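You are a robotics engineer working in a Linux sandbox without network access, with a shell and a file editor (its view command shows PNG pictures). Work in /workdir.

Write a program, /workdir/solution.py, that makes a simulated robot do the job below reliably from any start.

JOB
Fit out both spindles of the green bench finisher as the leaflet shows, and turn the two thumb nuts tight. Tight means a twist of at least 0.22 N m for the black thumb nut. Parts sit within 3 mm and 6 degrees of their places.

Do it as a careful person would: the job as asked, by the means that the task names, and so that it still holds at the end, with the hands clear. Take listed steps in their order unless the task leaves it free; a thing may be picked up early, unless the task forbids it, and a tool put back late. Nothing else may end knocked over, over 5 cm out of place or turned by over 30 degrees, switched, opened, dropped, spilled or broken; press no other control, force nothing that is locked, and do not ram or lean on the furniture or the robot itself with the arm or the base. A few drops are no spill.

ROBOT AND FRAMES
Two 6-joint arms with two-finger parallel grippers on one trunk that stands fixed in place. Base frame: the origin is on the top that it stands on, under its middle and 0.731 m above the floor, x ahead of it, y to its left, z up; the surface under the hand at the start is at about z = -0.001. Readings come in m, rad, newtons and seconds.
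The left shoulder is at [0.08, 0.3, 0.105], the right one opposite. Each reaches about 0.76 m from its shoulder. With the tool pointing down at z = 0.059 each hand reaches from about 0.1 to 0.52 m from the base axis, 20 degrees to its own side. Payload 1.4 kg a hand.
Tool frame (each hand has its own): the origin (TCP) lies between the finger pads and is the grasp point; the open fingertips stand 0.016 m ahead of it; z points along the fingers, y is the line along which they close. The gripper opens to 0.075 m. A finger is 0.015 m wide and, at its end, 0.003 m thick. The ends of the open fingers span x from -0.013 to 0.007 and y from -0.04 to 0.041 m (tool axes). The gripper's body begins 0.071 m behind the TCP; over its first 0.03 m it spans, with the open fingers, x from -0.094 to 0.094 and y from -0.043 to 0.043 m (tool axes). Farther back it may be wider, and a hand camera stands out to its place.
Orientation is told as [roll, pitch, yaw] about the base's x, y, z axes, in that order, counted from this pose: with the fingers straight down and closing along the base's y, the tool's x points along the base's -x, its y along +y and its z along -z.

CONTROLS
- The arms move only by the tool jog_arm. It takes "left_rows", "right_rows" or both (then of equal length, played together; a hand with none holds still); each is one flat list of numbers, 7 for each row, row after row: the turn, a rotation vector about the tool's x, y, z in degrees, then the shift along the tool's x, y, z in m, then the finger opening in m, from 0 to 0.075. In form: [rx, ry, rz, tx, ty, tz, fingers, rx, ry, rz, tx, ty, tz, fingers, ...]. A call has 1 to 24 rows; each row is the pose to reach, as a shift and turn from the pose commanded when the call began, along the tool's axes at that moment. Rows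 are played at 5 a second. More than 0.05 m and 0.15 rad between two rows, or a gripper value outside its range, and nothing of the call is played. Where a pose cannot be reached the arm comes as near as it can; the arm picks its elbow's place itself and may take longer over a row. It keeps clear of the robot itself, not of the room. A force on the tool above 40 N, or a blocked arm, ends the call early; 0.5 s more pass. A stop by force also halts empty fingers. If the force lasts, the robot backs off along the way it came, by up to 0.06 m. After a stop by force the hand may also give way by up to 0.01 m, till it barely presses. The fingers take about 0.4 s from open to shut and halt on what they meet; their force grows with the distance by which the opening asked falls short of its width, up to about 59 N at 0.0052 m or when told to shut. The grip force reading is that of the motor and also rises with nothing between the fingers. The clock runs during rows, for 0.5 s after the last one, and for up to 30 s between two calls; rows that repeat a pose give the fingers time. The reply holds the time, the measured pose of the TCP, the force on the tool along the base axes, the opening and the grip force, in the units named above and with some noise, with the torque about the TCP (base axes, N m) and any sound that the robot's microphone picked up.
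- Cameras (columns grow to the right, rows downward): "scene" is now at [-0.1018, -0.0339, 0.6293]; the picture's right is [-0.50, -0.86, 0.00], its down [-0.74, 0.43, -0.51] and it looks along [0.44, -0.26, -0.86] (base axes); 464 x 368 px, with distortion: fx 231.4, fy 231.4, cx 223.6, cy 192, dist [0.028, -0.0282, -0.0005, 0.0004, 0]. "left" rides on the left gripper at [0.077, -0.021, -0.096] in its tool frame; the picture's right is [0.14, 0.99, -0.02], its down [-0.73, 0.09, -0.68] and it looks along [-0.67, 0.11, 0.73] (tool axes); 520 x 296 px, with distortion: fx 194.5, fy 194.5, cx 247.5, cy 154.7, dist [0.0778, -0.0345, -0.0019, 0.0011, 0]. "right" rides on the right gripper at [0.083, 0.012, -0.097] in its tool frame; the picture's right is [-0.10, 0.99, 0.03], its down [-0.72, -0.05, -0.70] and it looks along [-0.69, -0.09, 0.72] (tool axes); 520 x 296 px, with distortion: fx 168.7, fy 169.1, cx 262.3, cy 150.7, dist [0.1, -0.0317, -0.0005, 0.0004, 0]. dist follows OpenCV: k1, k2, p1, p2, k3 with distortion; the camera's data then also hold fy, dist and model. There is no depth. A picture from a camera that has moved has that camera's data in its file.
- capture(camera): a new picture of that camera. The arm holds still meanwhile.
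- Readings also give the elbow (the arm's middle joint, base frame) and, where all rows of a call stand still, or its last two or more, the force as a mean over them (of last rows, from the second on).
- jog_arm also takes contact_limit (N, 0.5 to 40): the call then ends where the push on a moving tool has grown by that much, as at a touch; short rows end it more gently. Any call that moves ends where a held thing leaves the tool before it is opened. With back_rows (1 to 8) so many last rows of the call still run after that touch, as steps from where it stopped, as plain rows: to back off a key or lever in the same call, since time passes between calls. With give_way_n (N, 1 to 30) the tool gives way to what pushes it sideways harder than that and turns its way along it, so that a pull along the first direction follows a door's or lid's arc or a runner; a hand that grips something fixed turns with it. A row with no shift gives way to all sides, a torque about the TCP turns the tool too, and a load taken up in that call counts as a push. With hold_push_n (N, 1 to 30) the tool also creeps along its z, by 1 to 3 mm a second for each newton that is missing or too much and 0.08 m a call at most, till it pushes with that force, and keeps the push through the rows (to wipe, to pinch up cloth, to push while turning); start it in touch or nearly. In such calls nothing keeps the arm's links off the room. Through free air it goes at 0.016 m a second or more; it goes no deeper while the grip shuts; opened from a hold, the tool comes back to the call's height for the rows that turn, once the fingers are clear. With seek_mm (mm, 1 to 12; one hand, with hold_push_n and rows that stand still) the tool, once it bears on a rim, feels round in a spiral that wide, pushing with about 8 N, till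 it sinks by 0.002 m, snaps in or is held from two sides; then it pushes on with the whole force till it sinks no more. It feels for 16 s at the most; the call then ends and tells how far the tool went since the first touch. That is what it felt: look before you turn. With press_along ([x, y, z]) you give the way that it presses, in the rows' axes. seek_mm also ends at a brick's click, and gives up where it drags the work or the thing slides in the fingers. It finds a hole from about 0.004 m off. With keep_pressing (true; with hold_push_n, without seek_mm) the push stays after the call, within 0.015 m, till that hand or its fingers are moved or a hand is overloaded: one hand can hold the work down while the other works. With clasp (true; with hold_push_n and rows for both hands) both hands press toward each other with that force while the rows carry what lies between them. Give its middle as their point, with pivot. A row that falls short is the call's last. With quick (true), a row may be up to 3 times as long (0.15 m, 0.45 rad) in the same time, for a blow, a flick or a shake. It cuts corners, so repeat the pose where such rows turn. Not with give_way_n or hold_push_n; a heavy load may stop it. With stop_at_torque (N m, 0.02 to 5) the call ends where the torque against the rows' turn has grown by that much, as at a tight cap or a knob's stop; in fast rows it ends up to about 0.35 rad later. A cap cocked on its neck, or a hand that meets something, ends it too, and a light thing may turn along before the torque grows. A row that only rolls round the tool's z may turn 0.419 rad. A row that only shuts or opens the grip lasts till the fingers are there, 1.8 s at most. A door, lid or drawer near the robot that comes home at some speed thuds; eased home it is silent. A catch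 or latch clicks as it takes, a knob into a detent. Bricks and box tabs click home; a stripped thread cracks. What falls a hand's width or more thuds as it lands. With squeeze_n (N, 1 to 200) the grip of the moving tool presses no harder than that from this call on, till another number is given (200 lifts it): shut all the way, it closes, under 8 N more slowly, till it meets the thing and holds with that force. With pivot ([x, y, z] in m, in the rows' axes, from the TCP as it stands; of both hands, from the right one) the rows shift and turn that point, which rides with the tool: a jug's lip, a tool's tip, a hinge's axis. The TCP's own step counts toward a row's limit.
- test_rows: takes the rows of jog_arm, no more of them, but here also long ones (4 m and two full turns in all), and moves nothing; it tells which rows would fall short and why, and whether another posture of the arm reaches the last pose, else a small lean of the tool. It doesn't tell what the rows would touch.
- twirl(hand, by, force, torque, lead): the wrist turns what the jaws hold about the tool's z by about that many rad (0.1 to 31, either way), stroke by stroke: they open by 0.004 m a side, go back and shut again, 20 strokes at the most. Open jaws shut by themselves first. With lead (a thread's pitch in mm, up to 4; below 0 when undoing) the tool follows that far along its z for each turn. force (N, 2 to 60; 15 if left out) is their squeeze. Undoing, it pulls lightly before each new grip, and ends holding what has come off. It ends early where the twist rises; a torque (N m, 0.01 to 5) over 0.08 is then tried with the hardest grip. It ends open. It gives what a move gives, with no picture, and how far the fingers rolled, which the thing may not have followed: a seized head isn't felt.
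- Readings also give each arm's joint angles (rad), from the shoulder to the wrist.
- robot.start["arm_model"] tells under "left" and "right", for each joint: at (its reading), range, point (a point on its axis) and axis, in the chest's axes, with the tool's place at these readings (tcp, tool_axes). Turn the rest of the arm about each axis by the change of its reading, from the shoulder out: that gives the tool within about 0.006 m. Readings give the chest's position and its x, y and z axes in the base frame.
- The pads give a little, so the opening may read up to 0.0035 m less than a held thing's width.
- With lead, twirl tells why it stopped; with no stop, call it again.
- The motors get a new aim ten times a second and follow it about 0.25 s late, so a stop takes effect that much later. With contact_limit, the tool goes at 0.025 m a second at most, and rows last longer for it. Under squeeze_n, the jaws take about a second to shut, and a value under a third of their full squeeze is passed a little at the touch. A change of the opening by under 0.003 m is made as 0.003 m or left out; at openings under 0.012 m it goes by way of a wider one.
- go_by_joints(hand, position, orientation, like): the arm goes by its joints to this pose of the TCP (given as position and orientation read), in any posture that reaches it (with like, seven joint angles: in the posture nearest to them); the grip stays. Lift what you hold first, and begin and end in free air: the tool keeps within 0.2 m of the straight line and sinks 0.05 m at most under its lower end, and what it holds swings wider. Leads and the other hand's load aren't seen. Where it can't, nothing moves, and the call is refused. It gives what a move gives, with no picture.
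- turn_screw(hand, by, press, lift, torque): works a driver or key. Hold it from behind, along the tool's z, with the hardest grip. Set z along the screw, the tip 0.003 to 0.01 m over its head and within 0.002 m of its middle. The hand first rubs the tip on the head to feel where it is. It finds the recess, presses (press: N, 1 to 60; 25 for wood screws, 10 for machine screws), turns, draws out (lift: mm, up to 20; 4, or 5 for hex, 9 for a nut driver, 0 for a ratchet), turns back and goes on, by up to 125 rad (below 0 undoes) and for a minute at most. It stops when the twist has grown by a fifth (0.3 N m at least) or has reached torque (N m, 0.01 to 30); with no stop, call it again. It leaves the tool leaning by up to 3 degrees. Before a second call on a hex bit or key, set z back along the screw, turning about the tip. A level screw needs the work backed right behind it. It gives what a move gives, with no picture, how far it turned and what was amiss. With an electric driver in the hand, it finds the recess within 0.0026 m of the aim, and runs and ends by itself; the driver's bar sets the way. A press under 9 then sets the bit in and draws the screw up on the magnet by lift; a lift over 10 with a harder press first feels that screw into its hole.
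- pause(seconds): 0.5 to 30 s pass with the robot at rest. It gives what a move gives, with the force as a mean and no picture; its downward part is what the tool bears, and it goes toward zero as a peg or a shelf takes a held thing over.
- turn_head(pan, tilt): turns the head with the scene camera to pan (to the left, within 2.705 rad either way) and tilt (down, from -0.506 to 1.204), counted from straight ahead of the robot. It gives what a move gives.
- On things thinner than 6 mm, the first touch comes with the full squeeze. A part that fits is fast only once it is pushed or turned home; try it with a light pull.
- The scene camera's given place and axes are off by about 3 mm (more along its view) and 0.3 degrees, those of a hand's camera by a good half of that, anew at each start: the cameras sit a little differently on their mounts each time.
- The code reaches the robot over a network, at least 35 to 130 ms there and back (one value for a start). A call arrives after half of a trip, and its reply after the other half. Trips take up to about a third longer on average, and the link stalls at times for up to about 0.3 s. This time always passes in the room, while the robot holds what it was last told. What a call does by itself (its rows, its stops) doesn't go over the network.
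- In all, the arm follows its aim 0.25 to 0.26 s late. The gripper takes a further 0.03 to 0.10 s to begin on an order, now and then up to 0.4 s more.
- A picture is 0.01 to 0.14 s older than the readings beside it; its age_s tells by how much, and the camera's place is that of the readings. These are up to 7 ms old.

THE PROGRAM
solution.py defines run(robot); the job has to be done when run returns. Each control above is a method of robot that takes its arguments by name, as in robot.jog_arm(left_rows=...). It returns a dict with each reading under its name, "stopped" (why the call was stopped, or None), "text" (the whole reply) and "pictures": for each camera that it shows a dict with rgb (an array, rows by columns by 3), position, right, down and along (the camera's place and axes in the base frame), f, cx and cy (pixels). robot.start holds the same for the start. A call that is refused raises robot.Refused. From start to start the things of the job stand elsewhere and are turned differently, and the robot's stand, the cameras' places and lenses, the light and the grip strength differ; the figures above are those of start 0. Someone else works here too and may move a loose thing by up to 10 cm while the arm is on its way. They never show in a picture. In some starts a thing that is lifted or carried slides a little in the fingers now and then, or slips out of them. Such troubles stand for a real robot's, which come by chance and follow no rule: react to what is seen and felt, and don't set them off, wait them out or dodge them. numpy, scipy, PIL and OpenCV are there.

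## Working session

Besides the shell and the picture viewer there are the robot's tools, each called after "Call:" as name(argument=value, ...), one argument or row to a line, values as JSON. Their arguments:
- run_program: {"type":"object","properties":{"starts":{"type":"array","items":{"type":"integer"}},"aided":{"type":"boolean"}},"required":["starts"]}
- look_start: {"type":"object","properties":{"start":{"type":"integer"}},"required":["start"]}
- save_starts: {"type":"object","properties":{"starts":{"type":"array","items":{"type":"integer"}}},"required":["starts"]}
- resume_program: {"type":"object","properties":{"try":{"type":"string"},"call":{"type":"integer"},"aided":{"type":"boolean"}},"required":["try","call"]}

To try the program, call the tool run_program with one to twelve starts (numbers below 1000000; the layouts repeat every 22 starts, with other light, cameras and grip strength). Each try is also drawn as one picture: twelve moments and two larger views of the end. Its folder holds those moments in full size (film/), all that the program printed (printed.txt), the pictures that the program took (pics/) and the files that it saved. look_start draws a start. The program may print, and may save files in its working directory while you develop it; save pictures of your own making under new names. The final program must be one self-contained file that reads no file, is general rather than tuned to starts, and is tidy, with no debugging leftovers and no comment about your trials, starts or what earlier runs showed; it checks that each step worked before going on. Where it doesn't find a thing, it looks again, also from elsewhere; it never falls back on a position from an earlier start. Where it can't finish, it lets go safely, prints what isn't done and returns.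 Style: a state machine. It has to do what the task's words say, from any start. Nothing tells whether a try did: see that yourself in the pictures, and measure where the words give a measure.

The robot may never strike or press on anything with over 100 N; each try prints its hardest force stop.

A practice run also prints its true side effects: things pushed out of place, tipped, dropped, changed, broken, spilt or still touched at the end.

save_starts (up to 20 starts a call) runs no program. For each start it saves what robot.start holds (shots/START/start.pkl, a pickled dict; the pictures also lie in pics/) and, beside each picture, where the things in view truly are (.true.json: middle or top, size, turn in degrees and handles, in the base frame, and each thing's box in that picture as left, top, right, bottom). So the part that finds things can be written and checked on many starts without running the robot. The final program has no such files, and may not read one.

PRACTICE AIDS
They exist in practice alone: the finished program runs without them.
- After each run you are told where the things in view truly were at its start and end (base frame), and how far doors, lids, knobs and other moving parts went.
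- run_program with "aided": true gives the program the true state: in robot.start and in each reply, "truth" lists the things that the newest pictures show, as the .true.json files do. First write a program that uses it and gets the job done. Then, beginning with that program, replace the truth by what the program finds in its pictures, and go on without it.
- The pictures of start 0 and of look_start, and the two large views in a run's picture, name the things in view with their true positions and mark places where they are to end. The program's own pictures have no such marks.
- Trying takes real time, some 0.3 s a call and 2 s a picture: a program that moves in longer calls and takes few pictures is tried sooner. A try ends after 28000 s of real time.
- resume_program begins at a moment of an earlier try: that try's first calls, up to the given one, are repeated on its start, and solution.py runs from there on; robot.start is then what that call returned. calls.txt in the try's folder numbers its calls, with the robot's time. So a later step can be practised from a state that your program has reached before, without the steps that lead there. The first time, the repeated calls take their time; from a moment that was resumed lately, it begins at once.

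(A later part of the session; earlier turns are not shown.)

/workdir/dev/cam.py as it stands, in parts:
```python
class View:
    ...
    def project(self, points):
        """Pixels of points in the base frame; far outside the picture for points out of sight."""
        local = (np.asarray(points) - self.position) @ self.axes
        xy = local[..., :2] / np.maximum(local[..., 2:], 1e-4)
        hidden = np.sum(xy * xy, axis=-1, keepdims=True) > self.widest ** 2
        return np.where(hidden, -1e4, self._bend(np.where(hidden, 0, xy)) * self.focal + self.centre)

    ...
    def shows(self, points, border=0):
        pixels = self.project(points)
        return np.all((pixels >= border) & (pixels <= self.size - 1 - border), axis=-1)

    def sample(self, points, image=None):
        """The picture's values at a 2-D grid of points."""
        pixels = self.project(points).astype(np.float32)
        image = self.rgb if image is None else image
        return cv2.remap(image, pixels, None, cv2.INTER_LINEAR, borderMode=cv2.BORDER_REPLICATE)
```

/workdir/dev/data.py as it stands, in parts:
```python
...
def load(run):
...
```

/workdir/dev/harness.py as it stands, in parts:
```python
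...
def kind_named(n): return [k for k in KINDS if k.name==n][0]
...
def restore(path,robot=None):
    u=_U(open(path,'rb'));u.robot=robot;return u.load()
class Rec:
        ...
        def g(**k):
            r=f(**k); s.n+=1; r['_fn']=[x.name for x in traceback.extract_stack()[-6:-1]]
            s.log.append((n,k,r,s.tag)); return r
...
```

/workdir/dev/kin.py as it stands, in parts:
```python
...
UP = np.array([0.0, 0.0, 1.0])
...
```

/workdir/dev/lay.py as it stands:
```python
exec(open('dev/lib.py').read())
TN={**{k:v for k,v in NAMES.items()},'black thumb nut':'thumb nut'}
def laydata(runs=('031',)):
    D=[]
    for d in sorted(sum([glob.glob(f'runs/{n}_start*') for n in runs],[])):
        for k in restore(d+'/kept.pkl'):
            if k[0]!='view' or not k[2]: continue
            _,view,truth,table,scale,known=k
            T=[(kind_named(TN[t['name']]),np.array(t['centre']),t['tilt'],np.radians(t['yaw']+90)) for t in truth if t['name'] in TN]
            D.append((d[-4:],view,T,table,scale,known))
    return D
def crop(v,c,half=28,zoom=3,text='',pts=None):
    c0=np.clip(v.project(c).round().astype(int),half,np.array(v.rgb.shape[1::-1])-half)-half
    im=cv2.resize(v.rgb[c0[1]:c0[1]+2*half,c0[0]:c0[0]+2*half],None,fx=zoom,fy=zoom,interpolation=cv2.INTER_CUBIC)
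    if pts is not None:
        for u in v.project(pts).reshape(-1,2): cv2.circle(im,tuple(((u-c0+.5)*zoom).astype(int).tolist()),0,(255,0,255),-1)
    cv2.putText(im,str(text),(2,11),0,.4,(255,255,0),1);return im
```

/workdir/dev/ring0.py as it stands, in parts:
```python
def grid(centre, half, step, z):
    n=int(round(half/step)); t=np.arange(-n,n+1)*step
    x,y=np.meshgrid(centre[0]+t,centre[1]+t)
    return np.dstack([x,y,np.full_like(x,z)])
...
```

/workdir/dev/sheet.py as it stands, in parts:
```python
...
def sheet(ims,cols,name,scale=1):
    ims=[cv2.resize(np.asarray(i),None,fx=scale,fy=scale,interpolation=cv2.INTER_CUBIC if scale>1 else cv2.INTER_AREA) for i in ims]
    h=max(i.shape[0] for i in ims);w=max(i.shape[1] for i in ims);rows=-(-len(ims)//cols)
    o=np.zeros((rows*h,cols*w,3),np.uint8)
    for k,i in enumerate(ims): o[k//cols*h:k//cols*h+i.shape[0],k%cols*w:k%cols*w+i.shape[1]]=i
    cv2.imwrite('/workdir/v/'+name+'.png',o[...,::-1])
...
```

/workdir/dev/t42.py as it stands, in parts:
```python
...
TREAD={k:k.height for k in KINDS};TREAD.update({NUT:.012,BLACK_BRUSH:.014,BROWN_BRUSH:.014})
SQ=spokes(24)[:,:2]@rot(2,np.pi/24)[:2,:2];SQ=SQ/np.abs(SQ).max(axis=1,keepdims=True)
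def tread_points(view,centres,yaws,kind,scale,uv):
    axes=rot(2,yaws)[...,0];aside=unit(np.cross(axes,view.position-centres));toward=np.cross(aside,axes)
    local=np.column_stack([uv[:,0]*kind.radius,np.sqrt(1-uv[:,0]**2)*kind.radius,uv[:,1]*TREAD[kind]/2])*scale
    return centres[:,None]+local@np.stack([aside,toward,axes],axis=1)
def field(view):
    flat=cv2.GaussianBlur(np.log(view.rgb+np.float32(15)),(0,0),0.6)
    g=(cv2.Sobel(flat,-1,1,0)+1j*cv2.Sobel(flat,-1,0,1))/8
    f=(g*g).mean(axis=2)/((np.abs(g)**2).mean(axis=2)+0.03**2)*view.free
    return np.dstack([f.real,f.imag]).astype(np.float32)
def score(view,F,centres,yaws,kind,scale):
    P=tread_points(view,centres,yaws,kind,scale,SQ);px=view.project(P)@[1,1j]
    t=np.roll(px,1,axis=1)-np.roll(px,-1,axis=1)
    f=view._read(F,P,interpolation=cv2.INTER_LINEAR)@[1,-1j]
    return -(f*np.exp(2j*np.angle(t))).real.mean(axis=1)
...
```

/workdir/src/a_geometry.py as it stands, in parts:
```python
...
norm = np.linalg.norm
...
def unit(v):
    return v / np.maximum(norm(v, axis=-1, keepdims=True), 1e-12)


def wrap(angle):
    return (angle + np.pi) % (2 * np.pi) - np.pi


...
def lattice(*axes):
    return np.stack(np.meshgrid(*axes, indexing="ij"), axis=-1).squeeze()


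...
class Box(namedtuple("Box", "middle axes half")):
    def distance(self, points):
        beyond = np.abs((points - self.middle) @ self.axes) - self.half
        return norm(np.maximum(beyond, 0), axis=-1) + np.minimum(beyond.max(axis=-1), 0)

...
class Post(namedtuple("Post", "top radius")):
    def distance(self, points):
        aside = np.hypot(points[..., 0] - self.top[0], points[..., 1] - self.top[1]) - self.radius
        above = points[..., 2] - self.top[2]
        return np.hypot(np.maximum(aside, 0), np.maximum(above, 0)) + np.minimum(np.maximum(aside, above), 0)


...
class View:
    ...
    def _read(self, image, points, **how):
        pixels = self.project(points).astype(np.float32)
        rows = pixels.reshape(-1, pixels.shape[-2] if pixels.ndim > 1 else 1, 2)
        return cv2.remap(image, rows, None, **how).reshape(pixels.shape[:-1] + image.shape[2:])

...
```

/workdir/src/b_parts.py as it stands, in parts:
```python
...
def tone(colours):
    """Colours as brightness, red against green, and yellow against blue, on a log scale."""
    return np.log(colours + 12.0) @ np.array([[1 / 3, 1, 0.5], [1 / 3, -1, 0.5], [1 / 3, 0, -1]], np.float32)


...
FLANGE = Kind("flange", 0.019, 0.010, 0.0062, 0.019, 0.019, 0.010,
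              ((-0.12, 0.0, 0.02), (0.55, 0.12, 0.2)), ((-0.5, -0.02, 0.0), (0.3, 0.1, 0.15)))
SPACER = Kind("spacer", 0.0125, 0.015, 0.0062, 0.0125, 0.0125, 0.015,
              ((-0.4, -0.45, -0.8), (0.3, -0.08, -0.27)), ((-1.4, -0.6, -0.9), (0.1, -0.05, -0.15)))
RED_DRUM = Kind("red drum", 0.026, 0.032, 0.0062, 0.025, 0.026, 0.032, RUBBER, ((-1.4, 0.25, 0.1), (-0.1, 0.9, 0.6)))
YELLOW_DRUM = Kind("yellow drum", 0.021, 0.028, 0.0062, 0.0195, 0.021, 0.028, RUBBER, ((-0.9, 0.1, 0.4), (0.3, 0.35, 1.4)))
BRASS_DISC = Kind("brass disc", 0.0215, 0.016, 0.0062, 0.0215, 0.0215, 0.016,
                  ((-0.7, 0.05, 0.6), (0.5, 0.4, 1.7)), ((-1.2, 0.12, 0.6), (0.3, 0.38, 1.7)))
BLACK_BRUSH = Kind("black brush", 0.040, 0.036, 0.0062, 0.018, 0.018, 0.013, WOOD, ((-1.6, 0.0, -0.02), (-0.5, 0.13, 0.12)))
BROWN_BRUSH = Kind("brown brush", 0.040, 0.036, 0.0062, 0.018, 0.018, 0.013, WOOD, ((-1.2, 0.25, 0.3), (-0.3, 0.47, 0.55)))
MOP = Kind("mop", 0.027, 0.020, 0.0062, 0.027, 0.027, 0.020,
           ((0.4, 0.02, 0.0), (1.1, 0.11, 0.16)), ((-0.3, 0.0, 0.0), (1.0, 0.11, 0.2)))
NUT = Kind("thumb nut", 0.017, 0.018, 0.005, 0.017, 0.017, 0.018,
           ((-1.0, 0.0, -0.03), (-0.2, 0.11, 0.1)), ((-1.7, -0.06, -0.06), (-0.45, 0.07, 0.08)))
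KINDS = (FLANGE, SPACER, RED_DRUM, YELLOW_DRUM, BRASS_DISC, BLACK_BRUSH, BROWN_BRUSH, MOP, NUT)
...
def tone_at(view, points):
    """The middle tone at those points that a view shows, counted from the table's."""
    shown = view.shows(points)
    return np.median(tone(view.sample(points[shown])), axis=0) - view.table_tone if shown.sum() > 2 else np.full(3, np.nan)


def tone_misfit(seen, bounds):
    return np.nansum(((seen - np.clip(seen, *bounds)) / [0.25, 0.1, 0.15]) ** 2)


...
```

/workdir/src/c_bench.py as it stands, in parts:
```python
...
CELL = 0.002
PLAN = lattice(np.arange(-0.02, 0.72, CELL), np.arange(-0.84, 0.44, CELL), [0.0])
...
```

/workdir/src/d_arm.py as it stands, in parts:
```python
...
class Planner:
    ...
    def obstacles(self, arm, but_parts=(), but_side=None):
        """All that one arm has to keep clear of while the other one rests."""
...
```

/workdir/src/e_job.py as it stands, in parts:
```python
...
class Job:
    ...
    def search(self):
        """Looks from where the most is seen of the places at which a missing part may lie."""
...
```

```bash
cd /workdir && cat > dev/t43.py <<'EOF'
__name__='x';exec(open('dev/t42.py').read())
from multiprocessing import Pool
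D=laydata();J={d[-4:]:restore(sorted(glob.glob(d+'/job*.pkl'))[0]) for d in glob.glob('runs/031_*')}
def one(i):
    run,v,T,table,scale,known=D[i];F=field(v);out=[];job=J[run];job.bench.parts=[]
    obs=job.planner.obstacles(job.arm)+[Post(t,k.radius) for k,t in known]
    for kind in KINDS:
        if kind==BLACK_BRUSH: continue
        t0=time.time();C=PLAN.reshape(-1,3)+UP*(table+kind.radius*scale)
        C=C[unit(v.position-C)[:,2]>.6];crown=C+unit(v.position-C)*0
        C=C[v.shows(C[:,None]).ravel()] if len(C)<32000 else C[np.concatenate([v.shows(c) for c in np.array_split(C,8)])]
        if not len(C): continue
        tn=tone(np.vstack([v.sample(c+UP*kind.radius*scale) for c in np.array_split(C,4) if len(c)]))-v.table_tone
        C=C[(((tn-np.clip(tn,*kind.side))/[.25,.1,.15])**2).sum(1)<3]
        if len(C): C=C[np.min([o.distance(C*[1,1,0]+UP*table) for o in obs],axis=0)>0.003]
        if not len(C): continue
        Y=np.arange(0,np.pi,np.pi/12)
        S=np.array([np.concatenate([score(v,F,c,np.full(len(c),y),kind,scale) for c in np.array_split(C,len(C)//4000+1)]) for y in Y])
        s=S.max(0);y=Y[S.argmax(0)]
        for n in range(5):
            b=s.argmax()
            if s[b]<.25: break
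            tn=tone_at(v,tread_points(v,C[b:b+1],y[b:b+1],kind,scale,SQ*.5)[0])
            near=[(k.name,tilt) for k,c,tilt,_ in T if norm((c-C[b])[:2])<max(k.radius,.015)]
            out.append((i,kind.name,s[b],tone_misfit(tn,kind.side),near,C[b],y[b],tn,time.time()-t0));s[norm(C-C[b],axis=1)<.025]=0
    return out
import __main__;__main__.one=one;one.__module__='__main__'
with Pool(2) as p: R=sum(p.map(one,range(0,len(D),2)),[])
pickle.dump(R,open('/tmp/R.pkl','wb'))
for kind in KINDS:
    r=[x for x in R if x[1]==kind.name];f=lambda x:x[2]*np.exp(-.5*x[3])
    tp=[f(x) for x in r if any(n==kind.name and 60<t<120 for n,t in x[4])]
    oth=[f(x) for x in r if x[4] and not any(n==kind.name and 60<t<120 for n,t in x[4])]
    fp=[f(x) for x in r if not x[4]]
    if r: print(kind.name,'t%.1f'%np.mean([x[8] for x in r]),'TP',len(tp),(np.percentile(tp or [0],[10,50,90])*100).round(),'other',(np.sort(oth)[::-1][:5]*100).round(),'FP',(np.sort(fp)[::-1][:40:4]*100).round())
EOF
time python dev/t43.py
```

```text
flange t1.7 TP 30 [45. 54. 64.] other [64. 60. 57. 52. 52.] FP [72. 60. 58. 57. 56. 56. 54. 54. 53. 53.]
spacer t1.7 TP 40 [50. 64. 75.] other [61. 35. 34. 34. 29.] FP [77. 44. 35. 33. 32. 31. 29. 29. 29. 28.]
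red drum t0.2 TP 2 [83. 84. 84.] other [54. 44. 41. 40. 35.] FP [57. 46. 45. 44. 42. 40. 38. 37. 36. 35.]
yellow drum t0.1 TP 13 [62. 81. 85.] other [65. 61. 61. 59. 58.] FP [61. 53. 47. 45. 42. 41. 38. 37. 36. 35.]
brass disc t0.1 TP 20 [48. 63. 70.] other [69. 66. 64. 60. 59.] FP [51. 42. 35. 33. 30. 30. 29. 28. 24. 21.]
brown brush t0.1 TP 2 [42. 55. 68.] other [14.  9.  5.  3.  3.] FP [53. 42. 40. 39. 38. 37. 37. 35. 35. 35.]
mop t1.6 TP 14 [51. 73. 80.] other [52. 49. 48. 47. 44.] FP [72. 57. 55. 53. 53. 52. 50. 49. 48. 47.]
thumb nut t0.7 TP 16 [43. 58. 64.] other [65. 63. 61. 60. 55.] FP [68. 64. 57. 55. 54. 54. 53. 53. 52. 51.]
real	5m32.358s
user	10m47.529s
sys	0m0.427s
```

```bash
cd /workdir && cat > dev/t44.py <<'EOF'
__name__='x';exec(open('dev/t42.py').read())
D=laydata();R=pickle.load(open('/tmp/R.pkl','rb'));f=lambda x:x[2]*np.exp(-.5*x[3]);ims=[]
for name,n in (('flange',14),('thumb nut',13),('mop',5),('spacer',2),('yellow drum',2)):
    for x in sorted([x for x in R if x[1]==name and not x[4]],key=f)[::-1][:n]:
        v=D[x[0]][1];ims.append(crop(v,x[5],24,3,f'{name[:5]} {f(x):.2f} {x[5][0]:.2f},{x[5][1]:.2f}',tread_points(v,x[5][None],np.array([x[6]]),kind_named(name),D[x[0]][4],SQ)))
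sheet(ims,9,'s')
EOF
python dev/t44.py
```

```text
(no output)
```

View /workdir/v/s.png

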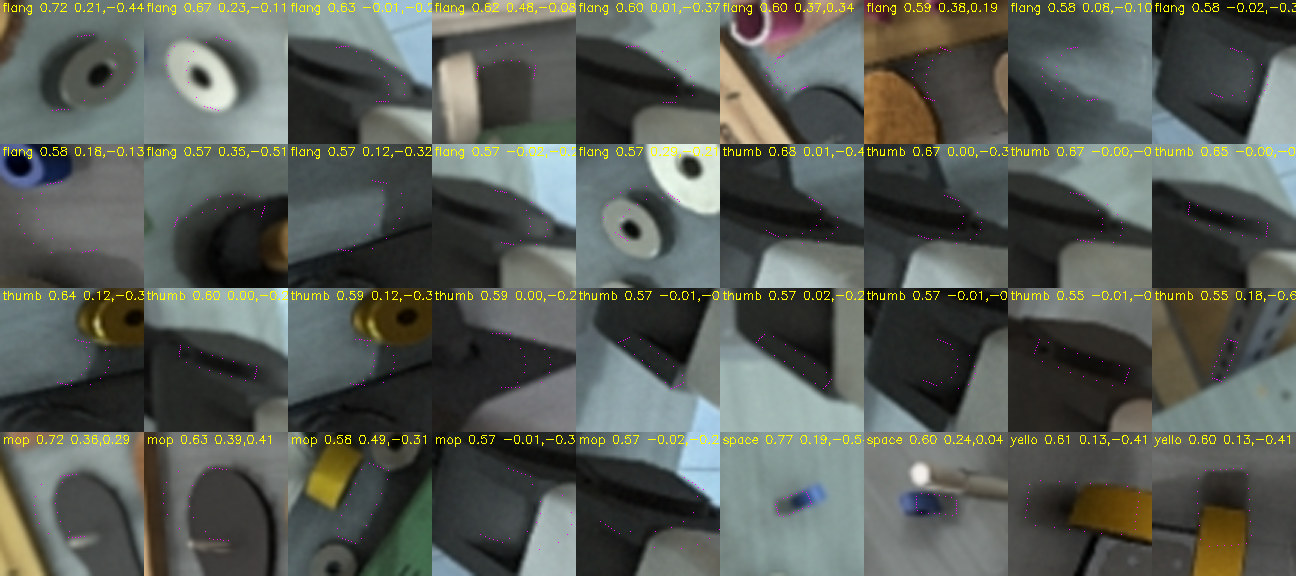

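```bash
cd /workdir && cat > dev/t45.py <<'EOF'
__name__='x';exec(open('dev/t42.py').read())
from multiprocessing import Pool
TT={FLANGE:(.25,.04,.07),SPACER:(-.2,-.3,-.55),RED_DRUM:(-.25,.85,.4),YELLOW_DRUM:(-.2,.25,1.25),BRASS_DISC:(-.7,.3,1.05),BLACK_BRUSH:(-1.1,.06,.05),BROWN_BRUSH:(-.75,.33,.33),MOP:(.6,.07,.12),NUT:(-.7,.05,.05)}
def find_on_rim(view,grid,usable,kind,scale):
    tt=np.array(TT[kind]);like=cv2.GaussianBlur(tone(view.rgb)@unit(tt),(0,0),0.6)
    slope=np.dstack(np.gradient(like)[::-1]);slope=(slope*view.free[...,None]/np.hypot(norm(slope,axis=2,keepdims=True),EPS*norm(tt)+.015)).astype(np.float32)
    flat=view._read(like,grid+UP*.7*kind.radius,interpolation=cv2.INTER_LINEAR,borderMode=cv2.BORDER_REPLICATE)-view.table_tone@unit(tt)
    flat=np.clip(flat,0,1.5*norm(tt)) if CLIP else flat
    blob=-ndimage.gaussian_laplace(flat,.4*np.sqrt(kind.radius*TREAD[kind])/CELL)
    peaks=(blob==ndimage.maximum_filter(blob,7))&usable
    steps=np.arange(-.009,.0091,.0012);G=lattice(steps,steps,np.arange(0,np.pi,.13)).reshape(-1,3);out=[]
    for c in grid[peaks][np.argsort(-blob[peaks])[:12]]:
        C=c+G*[1,1,0];P=tread_points(view,C,G[:,2],kind,scale,SQ);px=view.project(P)
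        t=unit(np.roll(px,1,axis=1)-np.roll(px,-1,axis=1));g=view._read(slope,P,interpolation=cv2.INTER_LINEAR)
        inward=SIGN*(t[...,0]*g[...,1]-t[...,1]*g[...,0]);along=np.abs((t*g).sum(-1))
        e=np.maximum(inward-.5*along,-.2)
        sides=np.roll(e,3,axis=1).reshape(-1,4,6).mean(2)
        s=.7*sides.mean(1)+.3*sides.min(1);b=s.argmax()
        tn=tone_at(view,tread_points(view,C[b:b+1],G[b:b+1,2],kind,scale,SQ*.5)[0])
        out.append((s[b],tone_misfit(tn,(tt-[.25,.05,.1],tt+[.25,.05,.1])),C[b],G[b,2],tn))
    return out
EPS,CLIP,SIGN=float(sys.argv[1]),int(sys.argv[2]),int(sys.argv[3])
D=laydata();J={d[-4:]:restore(sorted(glob.glob(d+'/job*.pkl'))[0]) for d in glob.glob('runs/031_*')}
def one(i):
    run,v,T,table,scale,known=D[i];out=[];job=J[run];job.bench.parts=[]
    obs=job.planner.obstacles(job.arm)+[Post(t,k.radius+.004) for k,t in known]+[Post(job.arm.chain.base,.07)]
    free=(np.min([o.distance(PLAN+UP*table) for o in obs],axis=0)>.003)&(PLAN[...,0]>.03)&(PLAN[...,1]<.3)
    for kind in KINDS:
        t0=time.time();grid=PLAN+UP*(table+kind.radius*scale);us=free&v.shows(grid)&(unit(v.position-grid)[...,2]>.6);done=[]
        for s,m,c,y,tn in sorted(find_on_rim(v,grid,us,kind,scale),key=lambda x:-x[0]):
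            if any(norm(c-o)<.02 for o in done): continue
            done.append(c);near=[(k.name,tilt,norm((cc-c)[:2]),abs(wrap(2*(yy-y)))/2) for k,cc,tilt,yy in T if norm((cc-c)[:2])<max(k.radius,.015)]
            out.append((i,kind.name,s,m,near,c,y,tn,time.time()-t0))
    return out
import __main__;__main__.one=one;one.__module__='__main__'
with Pool(2) as p: R=sum(p.map(one,range(0,len(D),2)),[])
pickle.dump(R,open('/tmp/R.pkl','wb'))
for kind in KINDS:
    r=[x for x in R if x[1]==kind.name];f=lambda x:x[2]*np.exp(-.5*x[3]);ok=lambda x:[n for n in x[4] if n[0]==kind.name and 60<n[1]<120]
    tp=[f(x) for x in r if ok(x)];oth=[f(x) for x in r if x[4] and not ok(x)];fp=[f(x) for x in r if not x[4]]
    ye=[np.degrees(ok(x)[0][3]) for x in r if ok(x) and f(x)>.45]
    if r: print(kind.name,'t%.1f'%np.mean([x[8] for x in r]),'TP',len(tp),(np.percentile(tp or [0],[10,50,90])*100).round(),'yaw',np.percentile(ye or [0],[50,90,100]).round(),'other',(np.sort(oth)[::-1][:3]*100).round(),'FP',(np.sort(fp)[::-1][:20:2]*100).round())
EOF
time python dev/t45.py 0.06 0 1
```

```text
flange t0.4 TP 32 [23. 38. 64.] yaw [ 1. 13. 23.] other [46. 44. 43.] FP [44. 43. 42. 41. 41. 39. 38. 37. 37. 36.]
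spacer t0.4 TP 46 [24. 61. 81.] yaw [ 6. 80. 90.] other [31. 18. 17.] FP [23. 18. 17. 14. 12. 11.  8.  7.  6.  4.]
red drum t0.4 TP 2 [85. 86. 86.] yaw [4. 4. 4.] other [0. 0. 0.] FP [10. 10.  8.  7.  6.  6.  5.  5.  5.  4.]
yellow drum t0.4 TP 12 [55. 72. 81.] yaw [2. 6. 6.] other [30. 24. 14.] FP [14. 11. 10.  9.  9.  8.  8.  7.  6.  6.]
brass disc t0.4 TP 17 [35. 56. 69.] yaw [ 3. 12. 30.] other [40. 33. 24.] FP [38. 26. 23. 22. 19. 17. 17. 16. 15. 13.]
black brush t0.4 TP 0 [0. 0. 0.] yaw [0. 0. 0.] other [37. 37. 33.] FP [43. 35. 32. 31. 27. 27. 25. 25. 25. 24.]
brown brush t0.4 TP 2 [ 4. 20. 35.] yaw [0. 0. 0.] other [15. 14.  4.] FP [27. 23. 20. 20. 19. 18. 18. 17. 17. 16.]
mop t0.4 TP 14 [37. 71. 87.] yaw [2. 4. 7.] other [22. 18. 17.] FP [32. 30. 29. 28. 27. 26. 25. 25. 23. 23.]
thumb nut t0.4 TP 13 [47. 59. 65.] yaw [26. 60. 63.] other [61. 59. 52.] FP [59. 55. 54. 50. 48. 47. 45. 44. 44. 43.]
real	3m49.307s
user	7m3.473s
sys	0m8.387s
```

```bash
cd /workdir && python - <<'EOF'
import glob,re,numpy as np
from collections import defaultdict
np.set_printoptions(precision=2,suppress=True,linewidth=200)
S=defaultdict(list);Ld=defaultdict(list);On=defaultdict(list);G=defaultdict(list);Tr=defaultdict(list)
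for f in sorted(glob.glob('runs/02[3-6]_*/out.txt')+glob.glob('runs/030_*/out.txt')):
    k=None;n=0
    for l in open(f):
        m=re.search(r'plan ([a-z ]+) \[',l)
        if m: k=m[1];n=0
        w=l.replace('[',' ').replace(']',' ').split()
        if not w: continue
        if w[0]=='spot': S[k].append(float(w[1]))
        if w[0]=='load' and n==0: Ld[k].append(float(w[1]))
        if w[0]=='try': n+=1
        if w[0]=='on': On[k].append(float(w[1]));Tr[k].append(n)
        if w[0]=='grip': G[k].append(float(w[2])-float(w[1]))
for k in S: print(k,len(S[k]),'spot',np.sort(S[k])[:4],'load',np.sort(Ld[k])[:4],np.median(Ld[k]),'on',np.sort(On[k])[:3],'give',np.percentile(G[k],[0,5,50,95]),'tries',np.sort(Tr[k])[-4:])
EOF
```

```text
flange 197 spot [0.1  0.17 0.21 0.23] load [0.43 0.45 0.48 0.5 ] 0.64 on [0.49 0.49 0.53] give [0.68 0.92 1.5  2.18] tries [3 3 3 4]
black brush 39 spot [0.87 0.88 0.9  0.94] load [0.64 0.68 0.68 0.69] 0.76 on [0.63 0.63 0.64] give [1.02 1.13 1.37 2.09] tries [2 2 2 2]
red drum 36 spot [0.61 0.68 0.73 0.76] load [0.66 0.68 0.68 0.69] 0.755 on [0.35 0.37 0.39] give [2.08 2.59 3.32 4.28] tries [2 2 3 3]
mop 39 spot [0.43 0.48 0.78 0.84] load [0.54 0.61 0.62 0.64] 0.7 on [0.68 0.7  0.71] give [4.19 4.48 6.04 7.17] tries [2 3 3 5]
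spacer 136 spot [0.12 0.17 0.34 0.55] load [0.52 0.53 0.56 0.58] 0.67 on [0.36 0.36 0.37] give [1.   1.09 1.59 2.81] tries [2 2 3 5]
yellow drum 41 spot [0.06 0.86 0.88 0.88] load [0.69 0.72 0.73 0.73] 0.775 on [0.48 0.5  0.51] give [2.46 2.72 3.3  4.2 ] tries [2 2 2 3]
brown brush 41 spot [0.75 0.92 0.93 0.93] load [0.61 0.62 0.63 0.64] 0.71 on [0.74 0.74 0.74] give [1.02 1.19 1.64 2.06] tries [2 2 2 2]
brass disc 49 spot [0.63 0.77 0.79 0.8 ] load [0.63 0.65 0.67 0.69] 0.78 on [0.6 0.6 0.6] give [0.63 0.72 1.31 1.87] tries [1 1 2 2]
thumb nut 85 spot [0.5  0.52 0.54 0.55] load [0.48 0.5  0.53 0.55] 0.65 on [0.4  0.44 0.45] give [1.01 1.13 1.54 2.06] tries [ 8  8 14 24]
```

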